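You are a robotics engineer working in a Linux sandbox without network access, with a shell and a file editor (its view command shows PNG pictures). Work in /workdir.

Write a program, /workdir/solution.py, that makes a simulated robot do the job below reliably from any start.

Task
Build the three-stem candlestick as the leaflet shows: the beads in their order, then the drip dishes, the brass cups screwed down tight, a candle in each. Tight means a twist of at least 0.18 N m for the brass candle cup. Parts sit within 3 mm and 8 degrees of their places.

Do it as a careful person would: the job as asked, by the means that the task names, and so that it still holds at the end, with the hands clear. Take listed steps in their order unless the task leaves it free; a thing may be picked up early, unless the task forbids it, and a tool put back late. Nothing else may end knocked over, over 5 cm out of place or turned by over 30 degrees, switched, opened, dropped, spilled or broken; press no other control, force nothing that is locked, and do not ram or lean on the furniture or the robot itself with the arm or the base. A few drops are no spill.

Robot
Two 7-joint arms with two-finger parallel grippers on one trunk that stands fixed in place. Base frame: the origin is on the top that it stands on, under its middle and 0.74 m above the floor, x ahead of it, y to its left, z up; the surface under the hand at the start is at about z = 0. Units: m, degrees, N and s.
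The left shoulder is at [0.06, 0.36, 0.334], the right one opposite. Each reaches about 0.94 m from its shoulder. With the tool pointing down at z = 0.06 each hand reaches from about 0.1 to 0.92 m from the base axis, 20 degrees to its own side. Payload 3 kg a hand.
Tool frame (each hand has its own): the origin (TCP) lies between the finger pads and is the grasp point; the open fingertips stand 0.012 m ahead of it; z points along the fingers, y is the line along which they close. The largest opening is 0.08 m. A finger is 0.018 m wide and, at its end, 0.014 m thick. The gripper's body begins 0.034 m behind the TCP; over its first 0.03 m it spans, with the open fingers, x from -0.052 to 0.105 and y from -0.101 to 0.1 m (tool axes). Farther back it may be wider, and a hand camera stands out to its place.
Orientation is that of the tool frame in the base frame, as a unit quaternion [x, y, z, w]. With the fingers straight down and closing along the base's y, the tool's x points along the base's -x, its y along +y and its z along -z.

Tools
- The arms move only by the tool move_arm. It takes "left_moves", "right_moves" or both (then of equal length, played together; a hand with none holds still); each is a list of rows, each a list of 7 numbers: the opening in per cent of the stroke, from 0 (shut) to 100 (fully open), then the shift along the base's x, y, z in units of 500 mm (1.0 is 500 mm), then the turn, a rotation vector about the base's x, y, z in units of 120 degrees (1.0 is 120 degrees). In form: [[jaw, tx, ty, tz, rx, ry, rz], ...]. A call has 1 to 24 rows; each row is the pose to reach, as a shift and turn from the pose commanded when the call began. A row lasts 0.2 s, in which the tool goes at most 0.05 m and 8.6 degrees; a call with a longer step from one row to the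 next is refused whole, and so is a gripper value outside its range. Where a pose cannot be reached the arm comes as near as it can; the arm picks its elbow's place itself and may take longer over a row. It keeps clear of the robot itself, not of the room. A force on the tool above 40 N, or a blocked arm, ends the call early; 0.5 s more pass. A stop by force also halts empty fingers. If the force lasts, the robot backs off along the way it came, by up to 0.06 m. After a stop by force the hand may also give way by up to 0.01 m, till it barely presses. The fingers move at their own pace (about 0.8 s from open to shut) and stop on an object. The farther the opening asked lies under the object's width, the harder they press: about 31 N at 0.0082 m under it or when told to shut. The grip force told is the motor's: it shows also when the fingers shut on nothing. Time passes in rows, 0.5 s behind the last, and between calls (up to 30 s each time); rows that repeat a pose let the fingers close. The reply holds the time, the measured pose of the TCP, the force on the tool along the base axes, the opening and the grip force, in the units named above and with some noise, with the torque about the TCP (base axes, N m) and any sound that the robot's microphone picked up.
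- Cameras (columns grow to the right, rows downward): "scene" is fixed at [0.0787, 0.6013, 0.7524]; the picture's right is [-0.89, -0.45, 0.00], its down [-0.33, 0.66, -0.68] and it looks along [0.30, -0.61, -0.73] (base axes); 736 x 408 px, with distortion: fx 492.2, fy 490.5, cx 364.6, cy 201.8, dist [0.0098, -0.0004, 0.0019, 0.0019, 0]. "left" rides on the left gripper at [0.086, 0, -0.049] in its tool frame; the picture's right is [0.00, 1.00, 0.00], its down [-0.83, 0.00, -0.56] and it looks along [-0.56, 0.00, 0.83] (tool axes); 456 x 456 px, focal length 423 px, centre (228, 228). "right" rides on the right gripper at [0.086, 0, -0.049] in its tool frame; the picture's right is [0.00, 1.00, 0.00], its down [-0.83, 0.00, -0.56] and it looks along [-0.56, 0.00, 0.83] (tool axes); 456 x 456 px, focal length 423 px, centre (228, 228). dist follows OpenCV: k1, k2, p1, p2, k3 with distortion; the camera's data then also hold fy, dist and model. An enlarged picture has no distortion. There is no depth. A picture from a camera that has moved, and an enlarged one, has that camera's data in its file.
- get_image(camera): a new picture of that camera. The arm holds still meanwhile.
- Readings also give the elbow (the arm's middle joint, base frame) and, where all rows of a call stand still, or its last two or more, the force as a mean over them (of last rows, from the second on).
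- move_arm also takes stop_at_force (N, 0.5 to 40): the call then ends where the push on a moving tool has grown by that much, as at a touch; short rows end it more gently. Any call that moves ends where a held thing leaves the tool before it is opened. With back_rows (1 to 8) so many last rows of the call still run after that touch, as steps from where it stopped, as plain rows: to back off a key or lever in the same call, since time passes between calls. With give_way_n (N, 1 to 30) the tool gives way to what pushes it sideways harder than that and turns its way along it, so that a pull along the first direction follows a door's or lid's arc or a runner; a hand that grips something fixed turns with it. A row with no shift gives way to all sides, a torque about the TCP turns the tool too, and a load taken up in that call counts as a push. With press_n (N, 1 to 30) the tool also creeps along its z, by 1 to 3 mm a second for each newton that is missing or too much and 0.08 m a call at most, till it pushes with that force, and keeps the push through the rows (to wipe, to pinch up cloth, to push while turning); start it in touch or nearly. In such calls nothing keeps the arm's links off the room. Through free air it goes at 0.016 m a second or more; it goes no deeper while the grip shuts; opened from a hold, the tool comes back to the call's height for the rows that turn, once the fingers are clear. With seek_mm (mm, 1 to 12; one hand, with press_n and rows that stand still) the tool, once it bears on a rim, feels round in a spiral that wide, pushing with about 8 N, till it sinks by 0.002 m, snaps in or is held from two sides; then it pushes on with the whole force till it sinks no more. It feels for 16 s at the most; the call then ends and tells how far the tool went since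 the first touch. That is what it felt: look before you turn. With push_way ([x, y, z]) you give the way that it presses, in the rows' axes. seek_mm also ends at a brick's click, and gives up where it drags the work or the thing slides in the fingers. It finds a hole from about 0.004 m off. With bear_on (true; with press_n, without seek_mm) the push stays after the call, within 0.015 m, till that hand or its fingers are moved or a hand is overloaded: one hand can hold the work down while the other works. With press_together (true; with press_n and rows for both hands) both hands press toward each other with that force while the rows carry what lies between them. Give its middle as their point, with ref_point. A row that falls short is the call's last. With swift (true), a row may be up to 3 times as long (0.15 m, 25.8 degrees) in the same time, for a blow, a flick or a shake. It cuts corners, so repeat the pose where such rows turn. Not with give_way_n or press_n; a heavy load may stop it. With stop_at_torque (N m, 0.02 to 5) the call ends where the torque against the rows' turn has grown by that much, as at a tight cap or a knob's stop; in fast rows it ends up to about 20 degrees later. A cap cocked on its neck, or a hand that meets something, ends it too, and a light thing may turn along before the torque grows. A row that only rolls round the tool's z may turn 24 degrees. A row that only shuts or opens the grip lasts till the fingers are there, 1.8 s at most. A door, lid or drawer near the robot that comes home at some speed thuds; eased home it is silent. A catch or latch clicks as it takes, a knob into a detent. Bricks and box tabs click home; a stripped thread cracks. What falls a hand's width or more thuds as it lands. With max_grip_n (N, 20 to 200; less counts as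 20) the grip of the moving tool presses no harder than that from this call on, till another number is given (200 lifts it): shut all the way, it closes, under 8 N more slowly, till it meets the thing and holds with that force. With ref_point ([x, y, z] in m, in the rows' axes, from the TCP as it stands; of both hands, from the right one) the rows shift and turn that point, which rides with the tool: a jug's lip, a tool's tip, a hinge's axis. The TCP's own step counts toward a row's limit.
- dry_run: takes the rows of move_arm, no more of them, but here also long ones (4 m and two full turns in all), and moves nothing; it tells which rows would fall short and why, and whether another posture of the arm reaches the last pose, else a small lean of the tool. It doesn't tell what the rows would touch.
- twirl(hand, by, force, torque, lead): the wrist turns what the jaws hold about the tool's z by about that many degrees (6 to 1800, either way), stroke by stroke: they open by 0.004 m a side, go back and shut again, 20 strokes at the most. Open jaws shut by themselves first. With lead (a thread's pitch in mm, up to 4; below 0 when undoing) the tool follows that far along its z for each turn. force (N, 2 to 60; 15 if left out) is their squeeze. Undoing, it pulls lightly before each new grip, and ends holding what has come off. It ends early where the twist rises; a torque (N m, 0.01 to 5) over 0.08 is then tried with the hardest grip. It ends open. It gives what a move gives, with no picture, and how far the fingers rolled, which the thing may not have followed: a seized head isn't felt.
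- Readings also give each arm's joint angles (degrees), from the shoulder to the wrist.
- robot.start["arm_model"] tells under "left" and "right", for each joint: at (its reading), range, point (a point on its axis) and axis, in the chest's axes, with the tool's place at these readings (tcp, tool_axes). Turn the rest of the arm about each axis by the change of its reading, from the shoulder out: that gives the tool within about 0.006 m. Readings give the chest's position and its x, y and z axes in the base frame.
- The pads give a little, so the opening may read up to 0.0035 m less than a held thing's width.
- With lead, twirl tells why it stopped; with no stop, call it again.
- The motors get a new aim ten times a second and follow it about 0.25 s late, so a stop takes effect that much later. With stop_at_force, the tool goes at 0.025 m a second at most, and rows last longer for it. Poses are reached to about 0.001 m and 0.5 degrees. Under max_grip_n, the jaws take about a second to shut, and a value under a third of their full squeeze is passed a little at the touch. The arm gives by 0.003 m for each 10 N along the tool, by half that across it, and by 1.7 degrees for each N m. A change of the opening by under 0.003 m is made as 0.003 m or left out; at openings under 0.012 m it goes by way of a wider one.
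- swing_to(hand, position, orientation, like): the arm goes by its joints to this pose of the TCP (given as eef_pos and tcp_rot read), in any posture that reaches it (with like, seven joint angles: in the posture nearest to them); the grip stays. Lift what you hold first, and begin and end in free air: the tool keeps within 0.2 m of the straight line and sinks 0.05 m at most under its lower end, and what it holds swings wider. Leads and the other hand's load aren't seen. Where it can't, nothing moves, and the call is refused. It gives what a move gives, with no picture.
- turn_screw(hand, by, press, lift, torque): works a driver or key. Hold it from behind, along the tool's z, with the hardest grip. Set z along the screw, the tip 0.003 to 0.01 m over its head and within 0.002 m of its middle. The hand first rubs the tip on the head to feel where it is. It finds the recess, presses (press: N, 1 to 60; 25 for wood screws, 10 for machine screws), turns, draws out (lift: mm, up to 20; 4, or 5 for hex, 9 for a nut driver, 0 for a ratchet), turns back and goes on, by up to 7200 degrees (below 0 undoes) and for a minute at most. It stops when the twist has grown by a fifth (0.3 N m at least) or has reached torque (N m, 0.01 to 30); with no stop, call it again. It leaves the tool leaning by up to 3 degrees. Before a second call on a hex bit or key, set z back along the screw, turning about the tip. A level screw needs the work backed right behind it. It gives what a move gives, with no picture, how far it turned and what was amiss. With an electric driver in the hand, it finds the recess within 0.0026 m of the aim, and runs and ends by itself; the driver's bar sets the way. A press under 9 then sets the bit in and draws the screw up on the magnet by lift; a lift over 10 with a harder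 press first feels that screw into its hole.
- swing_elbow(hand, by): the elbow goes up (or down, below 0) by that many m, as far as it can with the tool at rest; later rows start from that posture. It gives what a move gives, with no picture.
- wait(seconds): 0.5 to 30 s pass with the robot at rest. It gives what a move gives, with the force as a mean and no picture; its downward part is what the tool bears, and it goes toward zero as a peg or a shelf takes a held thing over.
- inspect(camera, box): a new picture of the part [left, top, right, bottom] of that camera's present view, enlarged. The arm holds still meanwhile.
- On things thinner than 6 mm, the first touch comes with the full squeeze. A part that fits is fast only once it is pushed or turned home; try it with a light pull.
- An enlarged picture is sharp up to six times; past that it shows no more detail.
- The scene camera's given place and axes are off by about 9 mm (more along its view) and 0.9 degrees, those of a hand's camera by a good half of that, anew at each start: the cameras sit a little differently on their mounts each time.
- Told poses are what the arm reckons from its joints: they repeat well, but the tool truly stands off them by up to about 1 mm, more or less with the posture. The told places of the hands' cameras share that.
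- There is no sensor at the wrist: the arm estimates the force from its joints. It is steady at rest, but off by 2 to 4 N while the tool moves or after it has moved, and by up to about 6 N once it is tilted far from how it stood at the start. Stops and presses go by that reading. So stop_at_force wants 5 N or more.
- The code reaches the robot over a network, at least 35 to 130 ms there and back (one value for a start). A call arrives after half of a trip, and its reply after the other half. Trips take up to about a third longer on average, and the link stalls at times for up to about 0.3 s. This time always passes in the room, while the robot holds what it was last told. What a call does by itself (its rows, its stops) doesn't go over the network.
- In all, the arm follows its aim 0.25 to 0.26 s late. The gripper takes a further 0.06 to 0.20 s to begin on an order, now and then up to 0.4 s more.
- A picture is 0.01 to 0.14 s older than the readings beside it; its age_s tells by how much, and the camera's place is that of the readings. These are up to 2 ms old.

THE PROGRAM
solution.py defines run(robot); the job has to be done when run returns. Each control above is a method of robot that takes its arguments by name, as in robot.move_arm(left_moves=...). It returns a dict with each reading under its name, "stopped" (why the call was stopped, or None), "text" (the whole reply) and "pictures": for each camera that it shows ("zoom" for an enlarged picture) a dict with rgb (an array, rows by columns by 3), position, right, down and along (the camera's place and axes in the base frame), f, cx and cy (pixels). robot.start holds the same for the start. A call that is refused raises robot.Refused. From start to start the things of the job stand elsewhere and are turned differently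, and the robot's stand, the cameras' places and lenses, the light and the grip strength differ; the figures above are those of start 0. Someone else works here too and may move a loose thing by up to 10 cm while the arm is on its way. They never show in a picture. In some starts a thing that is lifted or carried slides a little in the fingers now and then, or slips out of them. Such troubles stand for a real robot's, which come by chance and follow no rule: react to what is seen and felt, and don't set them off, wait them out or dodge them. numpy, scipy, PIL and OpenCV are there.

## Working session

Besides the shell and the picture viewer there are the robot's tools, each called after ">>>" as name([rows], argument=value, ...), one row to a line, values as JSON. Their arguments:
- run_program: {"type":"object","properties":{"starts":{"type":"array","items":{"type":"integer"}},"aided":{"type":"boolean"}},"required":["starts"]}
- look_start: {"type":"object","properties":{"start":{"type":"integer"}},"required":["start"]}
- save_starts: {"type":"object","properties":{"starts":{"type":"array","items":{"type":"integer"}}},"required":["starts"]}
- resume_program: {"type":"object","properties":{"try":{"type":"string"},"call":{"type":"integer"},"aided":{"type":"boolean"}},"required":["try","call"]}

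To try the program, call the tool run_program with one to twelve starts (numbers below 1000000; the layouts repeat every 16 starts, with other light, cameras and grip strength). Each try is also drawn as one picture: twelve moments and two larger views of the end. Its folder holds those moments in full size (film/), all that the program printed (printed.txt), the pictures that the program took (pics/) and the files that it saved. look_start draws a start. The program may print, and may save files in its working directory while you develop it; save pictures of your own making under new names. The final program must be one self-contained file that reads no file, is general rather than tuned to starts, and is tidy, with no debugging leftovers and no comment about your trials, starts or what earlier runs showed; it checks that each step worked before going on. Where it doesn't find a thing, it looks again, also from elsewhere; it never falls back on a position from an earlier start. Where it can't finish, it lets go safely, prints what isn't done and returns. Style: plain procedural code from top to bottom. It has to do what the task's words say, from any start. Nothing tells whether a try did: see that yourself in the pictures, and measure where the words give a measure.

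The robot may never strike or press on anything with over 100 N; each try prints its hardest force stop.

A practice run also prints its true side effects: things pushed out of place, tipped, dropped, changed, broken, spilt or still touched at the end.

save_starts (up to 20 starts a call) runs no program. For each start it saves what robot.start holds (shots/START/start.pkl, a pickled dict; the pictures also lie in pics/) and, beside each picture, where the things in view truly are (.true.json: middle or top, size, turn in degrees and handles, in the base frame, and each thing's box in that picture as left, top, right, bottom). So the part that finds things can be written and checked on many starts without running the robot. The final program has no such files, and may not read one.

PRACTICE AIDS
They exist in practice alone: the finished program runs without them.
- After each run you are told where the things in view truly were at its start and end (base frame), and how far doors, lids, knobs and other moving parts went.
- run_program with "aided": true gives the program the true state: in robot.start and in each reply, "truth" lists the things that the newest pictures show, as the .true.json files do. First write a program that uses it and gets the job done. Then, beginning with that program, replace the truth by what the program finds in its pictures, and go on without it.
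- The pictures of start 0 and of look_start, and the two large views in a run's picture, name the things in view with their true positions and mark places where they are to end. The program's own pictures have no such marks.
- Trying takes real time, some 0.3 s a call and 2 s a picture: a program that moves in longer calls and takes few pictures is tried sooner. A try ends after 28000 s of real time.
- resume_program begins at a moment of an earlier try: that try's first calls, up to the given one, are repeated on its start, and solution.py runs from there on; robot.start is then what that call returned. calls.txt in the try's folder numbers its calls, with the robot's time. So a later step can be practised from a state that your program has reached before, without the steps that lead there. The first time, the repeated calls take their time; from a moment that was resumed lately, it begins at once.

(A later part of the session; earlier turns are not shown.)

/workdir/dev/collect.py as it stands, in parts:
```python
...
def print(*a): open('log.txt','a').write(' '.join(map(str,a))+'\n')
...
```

View /workdir/view/a.png

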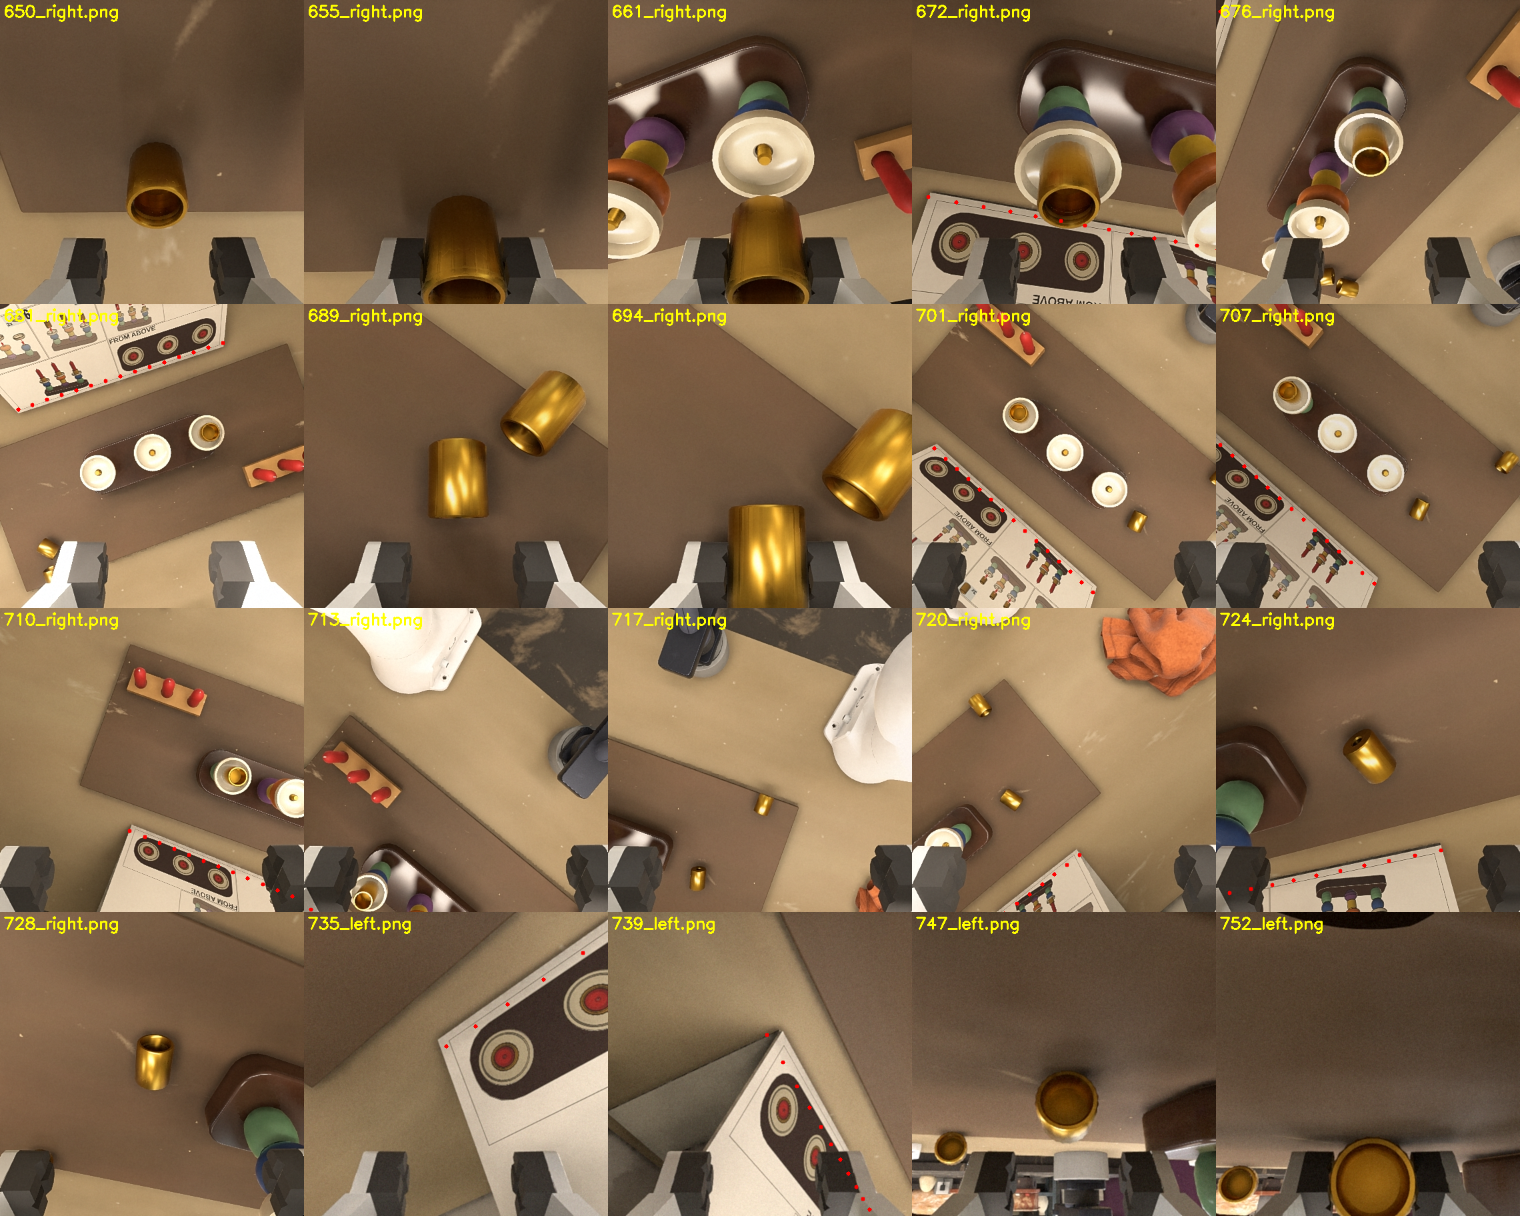

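```bash
cd /workdir && cat > solution.py <<'EOF'
def run(robot):
    r=robot.wait(seconds=.5)
    print(r['left_joint angles'],r['left_eef_pos'],r['left_tcp_rot'],r['left_elbow'])
    print([ (o['centre'],o['yaw']) for o in robot.get_image(camera='scene')['truth'] if 'leaflet' in o['name']])
EOF
```

```text
(no output)
```

>>> resume_program(try="025_start1", call=689, aided=true)

```text
start 1: the program ran to its end; ended at 933 s after 2 calls; force stops 0; side effects: none; picture: runs/030_start1/film.png
truly, at the start (base frame, m): green barrel bead middle [0.438, 0.246, 0.029], turned 26.0 degrees; blue round bead middle [0.483, -0.094, 0.028], turned -102.0 degrees; drip dish middle [0.222, 0.067, 0.02], turned -174.0 degrees; purple spindle bead middle [0.392, 0.132, 0.028], turned -95.0 degrees; yellow drum bead middle [0.352, -0.355, 0.027], turned 81.0 degrees; orange disc bead middle [0.375, 0.22, 0.023], turned -90.0 degrees; drip dish middle [0.27, -0.05, 0.02], turned -90.0 degrees; green barrel bead middle [0.376, -0.243, 0.029], turned 7.0 degrees; blue round bead middle [0.485, 0.054, 0.028], turned -79.0 degrees; drip dish middle [0.217, -0.157, 0.02], turned 162.0 degrees; red candle middle [0.28, -0.225, 0.053], turned -90.0 degrees; red candle middle [0.28, -0.275, 0.053], turned -90.0 degrees; red candle middle [0.28, -0.325, 0.053], turned -90.0 degrees; brass candle cup middle [0.171, 0.13, 0.014], turned 68.0 degrees; brass candle cup middle [0.281, 0.195, 0.026], turned -138.0 degrees; brass candle cup middle [0.23, 0.202, 0.026], turned 178.0 degrees
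truly, at the end (base frame, m): green barrel bead middle [0.385, 0.039, 0.059], turned 26.0 degrees; blue round bead middle [0.385, -0.14, 0.092], turned 138.0 degrees; drip dish middle [0.385, 0.039, 0.116], turned -114.0 degrees; purple spindle bead middle [0.385, -0.051, 0.058], turned -115.0 degrees; yellow drum bead middle [0.385, -0.051, 0.089], turned 161.0 degrees; orange disc bead middle [0.385, -0.051, 0.115], turned -81.0 degrees; drip dish middle [0.386, -0.14, 0.116], turned 180.0 degrees; green barrel bead middle [0.385, -0.141, 0.059], turned 26.0 degrees; blue round bead middle [0.386, 0.039, 0.092], turned 160.0 degrees; drip dish middle [0.386, -0.051, 0.134], turned -178.0 degrees; red candle middle [0.28, -0.225, 0.053], turned -90.0 degrees; red candle middle [0.28, -0.275, 0.053], turned -90.0 degrees; red candle middle [0.28, -0.325, 0.053], turned -90.0 degrees; brass candle cup middle [0.385, -0.14, 0.131], turned 111.0 degrees; brass candle cup middle [0.397, 0.138, 0.026], turned 105.0 degrees; brass candle cup middle [0.23, 0.205, 0.026], turned 96.0 degrees
[65.2, 65.4, -27.1, 45.7, 25.4, 73.4, 105.2] [0.5379, -0.2763, 0.1516] [-0.499, 0.866, 0.002, 0.001] [0.228, 0.0869, 0.3991]
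[([0.636, -0.047, 0.133], -92.0)]
```

>>> resume_program(try="025_start1", call=690, aided=true)

```text
start 1: the program ran to its end; ended at 937 s after 2 calls; force stops 0; side effects: candlestick leaflet is still touched; picture: runs/031_start1/film.png
truly, at the start (base frame, m): green barrel bead middle [0.438, 0.246, 0.029], turned 26.0 degrees; blue round bead middle [0.483, -0.094, 0.028], turned -102.0 degrees; drip dish middle [0.222, 0.067, 0.02], turned -174.0 degrees; purple spindle bead middle [0.392, 0.132, 0.028], turned -95.0 degrees; yellow drum bead middle [0.352, -0.355, 0.027], turned 81.0 degrees; orange disc bead middle [0.375, 0.22, 0.023], turned -90.0 degrees; drip dish middle [0.27, -0.05, 0.02], turned -90.0 degrees; green barrel bead middle [0.376, -0.243, 0.029], turned 7.0 degrees; blue round bead middle [0.485, 0.054, 0.028], turned -79.0 degrees; drip dish middle [0.217, -0.157, 0.02], turned 162.0 degrees; red candle middle [0.28, -0.225, 0.053], turned -90.0 degrees; red candle middle [0.28, -0.275, 0.053], turned -90.0 degrees; red candle middle [0.28, -0.325, 0.053], turned -90.0 degrees; brass candle cup middle [0.171, 0.13, 0.014], turned 68.0 degrees; brass candle cup middle [0.281, 0.195, 0.026], turned -138.0 degrees; brass candle cup middle [0.23, 0.202, 0.026], turned 178.0 degrees
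truly, at the end (base frame, m): green barrel bead middle [0.385, 0.039, 0.059], turned 26.0 degrees; blue round bead middle [0.385, -0.14, 0.092], turned 138.0 degrees; drip dish middle [0.385, 0.039, 0.116], turned -114.0 degrees; purple spindle bead middle [0.385, -0.051, 0.058], turned -115.0 degrees; yellow drum bead middle [0.385, -0.051, 0.089], turned 161.0 degrees; orange disc bead middle [0.385, -0.051, 0.115], turned -81.0 degrees; drip dish middle [0.386, -0.14, 0.116], turned 180.0 degrees; green barrel bead middle [0.385, -0.141, 0.059], turned 26.0 degrees; blue round bead middle [0.386, 0.039, 0.092], turned 160.0 degrees; drip dish middle [0.386, -0.051, 0.134], turned -178.0 degrees; red candle middle [0.28, -0.225, 0.053], turned -90.0 degrees; red candle middle [0.28, -0.275, 0.053], turned -90.0 degrees; red candle middle [0.28, -0.325, 0.053], turned -90.0 degrees; brass candle cup middle [0.385, -0.14, 0.131], turned 111.0 degrees; brass candle cup middle [0.397, 0.138, 0.026], turned 105.0 degrees; brass candle cup middle [0.23, 0.205, 0.026], turned 96.0 degrees
[40.1, 35.7, -8.2, 91.0, 17.9, 66.4, -21.9] [0.5864, -0.0271, 0.1629] [0.385, 0.912, -0.082, -0.116] [0.2599, 0.208, 0.543]
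[]
```

>>> resume_program(try="025_start1", call=691, aided=true)

```text
start 1: the program ran to its end; ended at 941 s after 2 calls; force stops 0; side effects: none; picture: runs/032_start1/film.png
truly, at the start (base frame, m): green barrel bead middle [0.438, 0.246, 0.029], turned 26.0 degrees; blue round bead middle [0.483, -0.094, 0.028], turned -102.0 degrees; drip dish middle [0.222, 0.067, 0.02], turned -174.0 degrees; purple spindle bead middle [0.392, 0.132, 0.028], turned -95.0 degrees; yellow drum bead middle [0.352, -0.355, 0.027], turned 81.0 degrees; orange disc bead middle [0.375, 0.22, 0.023], turned -90.0 degrees; drip dish middle [0.27, -0.05, 0.02], turned -90.0 degrees; green barrel bead middle [0.376, -0.243, 0.029], turned 7.0 degrees; blue round bead middle [0.485, 0.054, 0.028], turned -79.0 degrees; drip dish middle [0.217, -0.157, 0.02], turned 162.0 degrees; red candle middle [0.28, -0.225, 0.053], turned -90.0 degrees; red candle middle [0.28, -0.275, 0.053], turned -90.0 degrees; red candle middle [0.28, -0.325, 0.053], turned -90.0 degrees; brass candle cup middle [0.171, 0.13, 0.014], turned 68.0 degrees; brass candle cup middle [0.281, 0.195, 0.026], turned -138.0 degrees; brass candle cup middle [0.23, 0.202, 0.026], turned 178.0 degrees
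truly, at the end (base frame, m): green barrel bead middle [0.385, 0.039, 0.059], turned 26.0 degrees; blue round bead middle [0.385, -0.14, 0.092], turned 138.0 degrees; drip dish middle [0.385, 0.039, 0.116], turned -114.0 degrees; purple spindle bead middle [0.385, -0.051, 0.058], turned -115.0 degrees; yellow drum bead middle [0.385, -0.051, 0.089], turned 161.0 degrees; orange disc bead middle [0.385, -0.051, 0.115], turned -81.0 degrees; drip dish middle [0.386, -0.14, 0.116], turned 180.0 degrees; green barrel bead middle [0.385, -0.141, 0.059], turned 26.0 degrees; blue round bead middle [0.386, 0.039, 0.092], turned 160.0 degrees; drip dish middle [0.386, -0.051, 0.134], turned -178.0 degrees; red candle middle [0.28, -0.225, 0.053], turned -90.0 degrees; red candle middle [0.28, -0.275, 0.053], turned -90.0 degrees; red candle middle [0.28, -0.325, 0.053], turned -90.0 degrees; brass candle cup middle [0.385, -0.14, 0.131], turned 111.0 degrees; brass candle cup middle [0.397, 0.138, 0.026], turned 105.0 degrees; brass candle cup middle [0.23, 0.205, 0.026], turned 96.0 degrees
[16.1, 5.4, 6.6, 132.6, 19.6, 69.3, -153.2] [0.4262, 0.1458, 0.1933] [0.953, 0.129, -0.272, 0.035] [0.1639, 0.32, 0.641]
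[]
```

```bash
cd /workdir && ls && ls src dev && wc -l src/*.py
```

```text
dev
pics
runs
shots
solution.py
src
start0
view
dev:
base0.py
build.sh
cal.pkl
cal1.py
collect.py
data.py
exp.py
exp2.py
exp3.py
exp4.py
exp5.py
fake.py
fits.pkl
kin.py
lib.py
look.py
mont.py
note.py
stem1.py
stub.py
t1.py
t10.py
t11.py
t12.py
t13.py
t2.py
t3.py
t4.py
t5.py
t6.py
t7.py
t8.py
t9.py
trace.py
v1.py
v2.py
v3.py
v4.py
v5.py
v6.py
v7.py

src:
a_head.py
b_const.py
b_kinds.py
c_geom.py
d_coll.py
d_stand.py
e_move.py
f_view.py
g_fit.py
h_find.py
i_parts.py
j_plan.py
k_act.py
l_job.py
   25 src/a_head.py
   16 src/b_const.py
   46 src/b_kinds.py
  126 src/c_geom.py
  137 src/d_coll.py
   41 src/d_stand.py
  166 src/e_move.py
  103 src/f_view.py
  123 src/g_fit.py
  157 src/h_find.py
  194 src/i_parts.py
  173 src/j_plan.py
  171 src/k_act.py
   87 src/l_job.py
 1565 total
```

```bash
cd /workdir && cat src/a_head.py src/b_const.py src/b_kinds.py src/c_geom.py src/d_coll.py src/d_stand.py
```

```text
"""Build the three-stem candlestick: beads, drip dishes, screwed-on cups, candles.

The hand cameras are calibrated and the table is surveyed.  Every part is then
measured by fitting its shape to enlarged pictures, stood upright if need be,
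put on its stem and checked.  Lengths are in metres; poses are 4 x 4 matrices
in the base frame.
"""
import heapq

import cv2
import numpy as np
from scipy.optimize import least_squares
from scipy.spatial.transform import Rotation

HANDS = ("left", "right")
OTHER = {"left": "right", "right": "left"}
UP = np.array([0.0, 0.0, 1.0])
MM = 0.001

world = {}  # the robot, its last readings and all that has been measured


class Setback(Exception):
    """A step did not work out; the scene has to be looked at afresh."""


FULL_OPENING = 0.08
FAR_ENOUGH = 0.03   # gaps beyond this count as free
SWING_ROOM = 0.02   # room kept while the arm swings
READY = (0, -35, 0, 135, 0, 80, 0)    # joint angles, degrees
PARKED = (0, -80, 0, 120, 0, 80, 0)
CAMERA_MOUNT = np.array([[0, -0.829, -0.5592, 0.086], [1, 0, 0, 0], [0, -0.5592, 0.829, -0.049], [0, 0, 0, 1]])

BOARD_HALF = (0.14, 0.32, 0.012)
LEAFLET_HALF_WIDTH = 0.21
STAND_HALF = (0.04, 0.118, 0.042)
TIPS = np.array([(0, -0.09, 0.122), (0, 0, 0.14), (0, 0.09, 0.122)])  # the stems' tops, from the stand's middle
RACK_REACH, RACK_TOP = 0.033, 0.033  # the candles' rack, round each candle
PITCH = 0.00125     # of the stems' thread
HANDLING_GRIP = 25  # N
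TIGHT = 0.25        # N m, with a margin over what is asked


def kind(colour, outline, circles, rounding=1, either_way=False, shown_from=-100):
    """A round part: its outline (radius, height) and the circles on it that show, in mm from its middle.

    A circle is (radius, height, end it is seen from, least cosine between that end and the line of sight).
    """
    if either_way:
        top = outline[-1][1]
        circles = circles + [(6.2, top, 1, 0.25), (4.7, top - 1.5, 1, 0.6)]
        circles += [(r, -z, -end, least) for r, z, end, least in circles]
        outline = [(r, -z) for r, z in outline[::-1] if z] + outline
    outline, circles = np.array(outline) * MM, np.reshape(circles, (-1, 4)) * (MM, MM, 1, 1)
    return {"outline": outline, "circles": circles, "colour": colour, "either way": either_way,
            "radius": outline[:, 0].max(), "height": np.ptp(outline[:, 1]), "rounding": rounding * MM,
            "shown from": shown_from * MM}


KINDS = {
    "green": kind("green", [(18, 0), (17.9, 5), (16.5, 11.5), (13.2, 17)], [(13.3, 17, 1, 0.1)], 5, True),
    "blue": kind("blue", [(20.9, 0), (20.2, 4), (18.6, 8), (15.6, 12), (10.6, 16)], [], 12, True),
    "purple": kind("purple", [(22, 0), (21.5, 4.2), (12.1, 16)], [(12.1, 16, 1, 0.1)], 12, True),
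    "yellow": kind("yellow", [(15, 0), (15, 13), (13, 15)], [(13.4, 15, 1, 0.1)], 2, True),
    "orange": kind("orange", [(25, 0), (24.5, 4.6), (21, 8.6), (16, 11)], [], 8, True),
    "dish": kind("white", [(17.5, -8), (22.5, -5), (27, -0.6), (27, 8)],
                 [(27, 8, 1, 0.1), (24, 8, 1, 0.1), (4.5, -3.2, 1, 0.55), (5.5, -8, -1, 0.2)], 2),
    "cup": kind("yellow", [(13, -17), (13.4, -16), (13.4, 15.5), (12.9, 17)],
                [(11.5, 17, 1, 0.15), (12.9, 17, 1, 0.15), (5, -17, -1, 0.2), (13, -17, -1, 0.15)]),
    "candle": kind("red", [(9.8, -41), (9.8, 28), (7.8, 35), (2.5, 41)], [], 2, shown_from=-17),
    "tip": kind("yellow", [(4, -19.7), (4, -1), (3, 0)], [(3, 0, 1, 0.1)]),
}

# Typical colours as (log red/green, log blue/green).
COLOURS = {
    "green": [(-0.24, -0.3)], "blue": [(-0.24, 0.36)], "purple": [(0.38, 0.34)], "red": [(1.1, -0.17)],
    "orange": [(0.55, -0.72), (0.8, -1.05)], "yellow": [(0.08, -0.68), (0.22, -0.95), (0.42, -1.4)],
    "plain": [(0.0, -0.03), (0.1, -0.2), (0.17, -0.32), (0.32, -0.2), (0.29, -0.47)],
}

# The leaflet's steps, as (part, stem).
JOB = [("green", 0), ("green", 2), ("purple", 1), ("blue", 0), ("blue", 2), ("yellow", 1), ("orange", 1)]
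JOB += [(name, stem) for name in ("dish", "cup", "candle") for stem in (0, 2, 1)]
SUNK = {"dish": 0.010, "cup": 0.018}  # how far the next part reaches down into these
RESTING_TILTS = {"candle": (90,), "cup": (75, 90, 105), "yellow": (75, 90), "dish": (20, 40, 65, 90, 130, 155)}
GRIP_ABOVE_MIDDLE = {"dish": 0.002, "cup": 0.006, "candle": 0.016}
RIGHTS_ITSELF = {"dish": 86, "candle": 1}  # from tilts under this, in degrees, a part drops upright

# ------------------------------------------------------------------ geometry

def unit(v):
    v = np.asarray(v, float)
    return v / np.maximum(np.linalg.norm(v, axis=-1, keepdims=True), 1e-12)


def angle_between(a, b):
    return np.degrees(np.arccos(np.clip(np.sum(unit(a) * unit(b), -1), -1, 1)))


def pose(position=(0, 0, 0), rotation=np.eye(3)):
    T = np.eye(4)
    T[:3, :3], T[:3, 3] = rotation, position
    return T


def turn(axis, degrees):
    return Rotation.from_rotvec(unit(axis) * np.radians(degrees)).as_matrix()


def shifted(T, shift):
    T = np.array(T)
    T[..., :3, 3] += shift
    return T


def backed(T, distance):
    """The tool pose drawn back along its own fingers."""
    return shifted(T, -distance * T[..., :3, 2])


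def raised(T, distance):
    return shifted(T, distance * UP)


def apply(T, points):
    return points @ np.swapaxes(T[..., :3, :3], -1, -2) + T[..., None, :3, 3]


def upright_to(axis):
    """The least rotation that takes z to the axis."""
    hinge = np.cross(UP, axis)
    return turn(hinge if np.linalg.norm(hinge) > 1e-9 else (1, 0, 0), angle_between(UP, axis))


def tool_rotation(yaw, lean=0.0):
    """Fingers down, turned by yaw; a positive lean raises the camera's side."""
    return turn(UP, yaw) @ turn((0, 1, 0), lean) @ np.diag([-1.0, 1.0, -1.0])


# ---------------------------------------------------------------- kinematics

def read_arm(start, hand):
    model = start["arm_model"][hand]
    chest = pose(start["chest position"], np.array(start["chest axes"]).T)
    tool = pose(model["tcp"], Rotation.from_matrix(np.array(model["tool_axes"]).T).as_matrix())
    return {"at": np.radians(model["at"]), "range": np.radians(model["range"]),
            "point": apply(chest, np.array(model["point"])),
            "axis": unit(np.array(model["axis"]) @ chest[:3, :3].T), "tool": chest @ tool}


def forward(hand, postures):
    """Tool poses, joint points and joint axes for a batch of postures."""
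    arm = world["arms"][hand]
    postures = np.atleast_2d(postures)
    T = np.tile(np.eye(4), (len(postures), 1, 1))
    points, axes = [], []
    for j in range(7):
        points.append(T[:, :3, :3] @ arm["point"][j] + T[:, :3, 3])
        axes.append(T[:, :3, :3] @ arm["axis"][j])
        K = np.cross(np.eye(3), arm["axis"][j])
        by = (postures[:, j] - arm["at"][j])[:, None, None]
        T[:, :3, :3] = T[:, :3, :3] @ (np.eye(3) + np.sin(by) * K + (1 - np.cos(by)) * (K @ K))
        T[:, :3, 3] = points[-1] - T[:, :3, :3] @ arm["point"][j]
    return T @ arm["tool"], np.stack(points, 1), np.stack(axes, 1)


def strain(hand, postures):
    """How awkward the postures are (near a limit, elbow or wrist twisted), with its gradient."""
    low, high = world["arms"][hand]["range"].T
    near_low, near_high = np.exp((low - postures) / 0.12), np.exp((postures - high) / 0.12)
    twist = np.array([0.02, 0.03, 0.15, 0.0, 0.08, 0.0, 0.0])
    cost = (near_low + near_high + twist * postures ** 2).sum(-1)
    return cost, (near_high - near_low) / 0.12 + 2 * twist * postures


def inverse(hand, poses, postures, relax=0):
    """Postures for the poses, from the given ones; the first `relax` steps also ease the strain."""
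    low, high = world["arms"][hand]["range"].T
    q = np.array(postures, float)
    for step in range(relax + 14):
        T, points, axes = forward(hand, q)
        twist = Rotation.from_matrix(poses[:, :3, :3] @ np.swapaxes(T[:, :3, :3], 1, 2)).as_rotvec()
        error = np.hstack([poses[:, :3, 3] - T[:, :3, 3], 0.3 * twist])
        J = np.concatenate([np.cross(axes, T[:, None, :3, 3] - points), 0.3 * axes], 2)
        ease = np.clip(-0.5 * strain(hand, q)[1], -0.15, 0.15) * (step < relax)
        wanted = error[..., None] - np.swapaxes(J, 1, 2) @ ease[..., None]
        change = ease + (J @ np.linalg.solve(np.swapaxes(J, 1, 2) @ J + 3e-4 * np.eye(6), wanted))[..., 0]
        change /= np.maximum(1, np.abs(change).max(1, keepdims=True) / 0.4)
        q = np.clip(q + change, low + 0.04, high - 0.04)
        if step >= relax and np.abs(error).max() < 0.1 * MM:
            break
    return q, np.linalg.norm(error, axis=1) < 0.5 * MM


def first_guesses(hand, poses):
    """Several starting postures for each pose: the elbow to either side, the wrist roughly rolled."""
    arm = world["arms"][hand]
    out = poses[:, :3, 3] - 0.2 * poses[:, :3, 2] - arm["point"][0]
    bearing = np.arctan2(out[:, 1], out[:, 0]) * arm["axis"][0, 2]
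    far = np.clip((np.hypot(out[:, 0], out[:, 1]) - 0.3) / 0.45, 0, 1)
    guesses = []
    for elbow, wrist in ((0, 0), (0.8, 0), (-0.8, 0), (0, 1.5), (0, -1.5)):
        q = np.zeros((len(poses), 7))
        q[:, 0], q[:, 2], q[:, 4] = bearing - elbow, elbow, wrist
        q[:, 1], q[:, 3], q[:, 5] = -0.1 + far, 2.7 - 1.5 * far, 0.8
        T, _, axes = forward(hand, q)
        has, wants = T[:, :3, 1], poses[:, :3, 1]
        roll = np.arctan2(np.sum(np.cross(has, wants) * axes[:, 6], 1), np.sum(has * wants, 1))
        middle = arm["range"][6].mean()
        q[:, 6] = (roll - middle + np.pi) % (2 * np.pi) - np.pi + middle
        guesses.append(q)
    return np.stack(guesses, 1)


# ---------------------------------------------------------------- collisions

def box(T, half, rounding=0.0):
    return {"pose": T, "half": np.array(half, float) - rounding, "rounding": rounding}


def cylinder(centre, axis, radius, half_length, rounding=0.0):
    return box(pose(centre, upright_to(axis)), (radius, half_length), rounding)


def capsule(a, b, radius):
    a, b = np.asarray(a, float), np.asarray(b, float)
    return cylinder((a + b) / 2, b - a, radius, np.linalg.norm(b - a) / 2 + radius, radius)


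def distance_to(shape, points):
    local = np.abs((points - shape["pose"][:3, 3]) @ shape["pose"][:3, :3])
    if len(shape["half"]) == 2:
        local = np.stack([np.hypot(local[..., 0], local[..., 1]), local[..., 2]], -1)
    over = local - shape["half"]
    outside = np.sqrt(np.sum(np.maximum(over, 0) ** 2, -1))
    return outside + np.minimum(over.max(-1), 0) - shape["rounding"]


def clearance(balls, shapes):
    """The least gap, up to FAR_ENOUGH, between each set of balls (x, y, z, radius) and the shapes."""
    centres = balls[..., :3].mean(1)
    spread = (np.linalg.norm(balls[..., :3] - centres[:, None], axis=-1) + balls[..., 3]).max(1)
    gaps = np.full(len(balls), FAR_ENOUGH)
    for shape in shapes:
        near = np.flatnonzero(distance_to(shape, centres) - spread < gaps)
        if len(near):
            gap = distance_to(shape, balls[near, :, :3]) - balls[near, :, 3]
            gaps[near] = np.minimum(gaps[near], gap.min(1))
    return gaps


def box_skin(low, high, step, margin):
    """Balls all over the faces of a box."""
    ticks = [np.linspace(a, b, int(np.ceil((b - a) / step)) + 1) for a, b in zip(low, high)]
    grid = np.stack(np.meshgrid(*ticks), -1).reshape(-1, 3)
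    skin = grid[(np.isclose(grid, low) | np.isclose(grid, high)).any(1)]
    return np.column_stack([skin, np.full(len(skin), margin)])


def gripper_balls(opening):
    """The fingers and the gripper's body, in the tool frame, as separate sets of balls."""
    finger = box_skin((-0.009, 0, -0.034), (0.009, 0.014, 0.012), 0.008, 0.001)
    finger[:, 1] += opening / 2 + np.clip(-finger[:, 2] - 0.004, 0, 0.03) * 0.45 * (finger[:, 1] > 0)
    camera = box_skin((-0.014, -0.015, -0.028), (0.014, 0.015, 0.002), 0.015, 0.004)
    camera[:, :3] = apply(CAMERA_MOUNT @ pose(rotation=turn(UP, 90)), camera[:, :3]) + (0.0, 0, -0.004)
    return [np.vstack([finger, finger * (1, -1, 1, 1)]),
            box_skin((-0.018, -0.1, -0.06), (0.018, 0.1, -0.035), 0.013, 0.005),
            np.vstack([camera, box_skin((-0.052, -0.018, -0.082), (-0.03, 0.018, -0.044), 0.013, 0.004),
                       [(x, 0, -0.1 + 0.33 * (x - 0.03), 0.012) for x in (0.04, 0.055, 0.07)]]),
            np.array([(0, y, z, 0.032) for y in np.linspace(-0.08, 0.08, 7) for z in (-0.08, -0.115)]
                     + [(0, 0, z, 0.055) for z in (-0.145, -0.18, -0.215, -0.25)])]


def part_balls(name, grip):
    """A held part in the tool frame; grip is its pose there."""
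    ring = np.radians(np.arange(0, 360, 30))
    skin = np.array([(r * np.cos(a), r * np.sin(a), z) for r, z in KINDS[name]["outline"] for a in ring])
    return np.column_stack([apply(grip, skin), np.zeros(len(skin))])


def tool_clearance(poses, ball_sets, shapes):
    gaps = np.full(len(poses), FAR_ENOUGH)
    for balls in ball_sets:
        free = np.flatnonzero(gaps > -0.002)
        radii = np.broadcast_to(balls[:, 3:], (len(free), len(balls), 1))
        placed = np.concatenate([apply(poses[free], balls[:, :3]), radii], 2)
        gaps[free] = np.minimum(gaps[free], clearance(placed, shapes))
    return gaps


def link_balls(hand, postures):
    """The arm from above the shoulder to the wrist."""
    _, point, axis = forward(hand, postures)
    along = unit(np.sum((point[:, 4] - point[:, 3]) * axis[:, 4], 1, keepdims=True) * axis[:, 4])
    balls = [(point[:, 1] + t * (point[:, 2] - point[:, 1]), 0.07) for t in (0.7, 0.9)]
    balls += [(point[:, 3] + side * axis[:, 3], 0.07) for side in (-0.05, 0.05)]
    balls += [(point[:, 4] - back * along, 0.07) for back in (0.32, 0.25)]
    balls += [(point[:, 4] - back * along + side * axis[:, 5], radius)
              for back in (0.17, 0.09, 0.0) for side, radius in ((0.0, 0.062), (0.07, 0.06))]
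    return np.stack([np.column_stack([c, np.full(len(c), r)]) for c, r in balls], 1)


def robot_shapes(hand):
    """What the hand has to keep clear of on the robot itself: trunk, both pedestals, the other arm."""
    shapes = [capsule((0, 0, 0), (0, 0, 0.9), 0.04), box(pose((0, 0, 0.0)), (0.085, 0.045, 0.05)),
              box(pose((0, 0, 0.95)), (0.13, 0.15, 0.15))]
    for side in HANDS:
        shoulder = world["arms"][side]["point"][0]
        foot = shoulder * (1, 1, 0)
        shapes += [capsule(foot, shoulder, 0.075), capsule(foot + (-0.09, 0, 0.04), foot + (-0.02, 0, 0.04), 0.08),
                   box(pose(foot + (-0.07, 0, 0)), (0.085, 0.096, 0.025), 0.015)]
    T, point, axis = (v[0] for v in forward(OTHER[hand], posture(OTHER[hand])))
    shapes += [capsule(point[1] - 0.06 * axis[1], point[1] + 0.06 * axis[1], 0.08),
               capsule(point[1], point[2], 0.085), capsule(point[3], point[4], 0.11),
               capsule(point[4], T[:3, 3] - 0.07 * T[:3, 2], 0.13)]
    return shapes


def part_shape(part):
    shape = KINDS[part["kind"]]
    return cylinder(part["centre"], part["axis"], shape["radius"], shape["height"] / 2, shape["rounding"])


def things(without_part=None, without_stem=None):
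    """What stands and lies about on the table and the board."""
    parts = [part_shape(part) for part in world["parts"] if part is not without_part]
    return world["room"] + world["rack"] + stand_shapes(without_stem) + parts


def obstacles(hand, without_part=None):
    return robot_shapes(hand) + world["floors"] + things(without_part)


def postures_for(hand, stages, shapes):
    """For each series of poses, the easiest posture to begin it in, and its strain (infinite where none is clear)."""
    guesses = first_guesses(hand, stages[0])
    first = np.hstack([inverse(hand, np.repeat(stages[0], guesses.shape[1], 0), guesses.reshape(-1, 7), relax)[0]
                       .reshape(guesses.shape) for relax in (26, 2)])
    series, count = first.shape[:2]
    first, cost = first.reshape(-1, 7), np.zeros(series * count)
    for poses in stages:
        alive = np.flatnonzero(np.isfinite(cost))
        if len(alive):
            q, reached = inverse(hand, poses[alive // count], first[alive])
            gaps = clearance(link_balls(hand, q), shapes)
            here = np.where(reached & (gaps > -0.008), strain(hand, q)[0] + 30 * (FAR_ENOUGH - gaps), np.inf)
            cost[alive] = np.maximum(cost[alive], here)
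    best = cost.reshape(-1, count).argmin(1) + count * np.arange(series)
    return first[best], cost[best]



# ----------------------------------------------------------------- the stand

def stack_top(names):
    """The height at which the next part rests on a stack of these."""
    return STAND_HALF[2] + sum(KINDS[name]["height"] - SUNK.get(name, 0) for name in names)


def on_stem(stem, height):
    return apply(world["stand"], TIPS * (1, 1, 0))[stem] + height * UP


def seat(name, stem):
    """Where the middle of that part comes to be when it is the next on the stem."""
    return on_stem(stem, stack_top(world["stacks"][stem]) + KINDS[name]["height"] / 2)


def crown(stem):
    """The topmost thing of a stem: its kind, its height, and from where up it shows."""
    stack = world["stacks"][stem]
    if stack and stack[-1] in ("cup", "candle"):
        return stack[-1], stack_top(stack[:-1]) + KINDS[stack[-1]]["height"] / 2, None
    return "tip", TIPS[stem, 2], stack_top(stack) - TIPS[stem, 2] + 0.002


def stand_base():
    return box(world["stand"], STAND_HALF)


def stand_shapes(without_stem=None):
    if world["stand"] is None:
        return []
    shapes = [stand_base()]
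    for stem, stack in enumerate(world["stacks"]):
        if stem != without_stem:
            shapes.append(capsule(on_stem(stem, 0), on_stem(stem, TIPS[stem, 2] - 0.004), 0.006))
        for level, name in enumerate(stack):
            centre = on_stem(stem, stack_top(stack[:level]) + KINDS[name]["height"] / 2)
            shapes.append(part_shape({"kind": name, "centre": centre, "axis": UP}))
    return shapes
```

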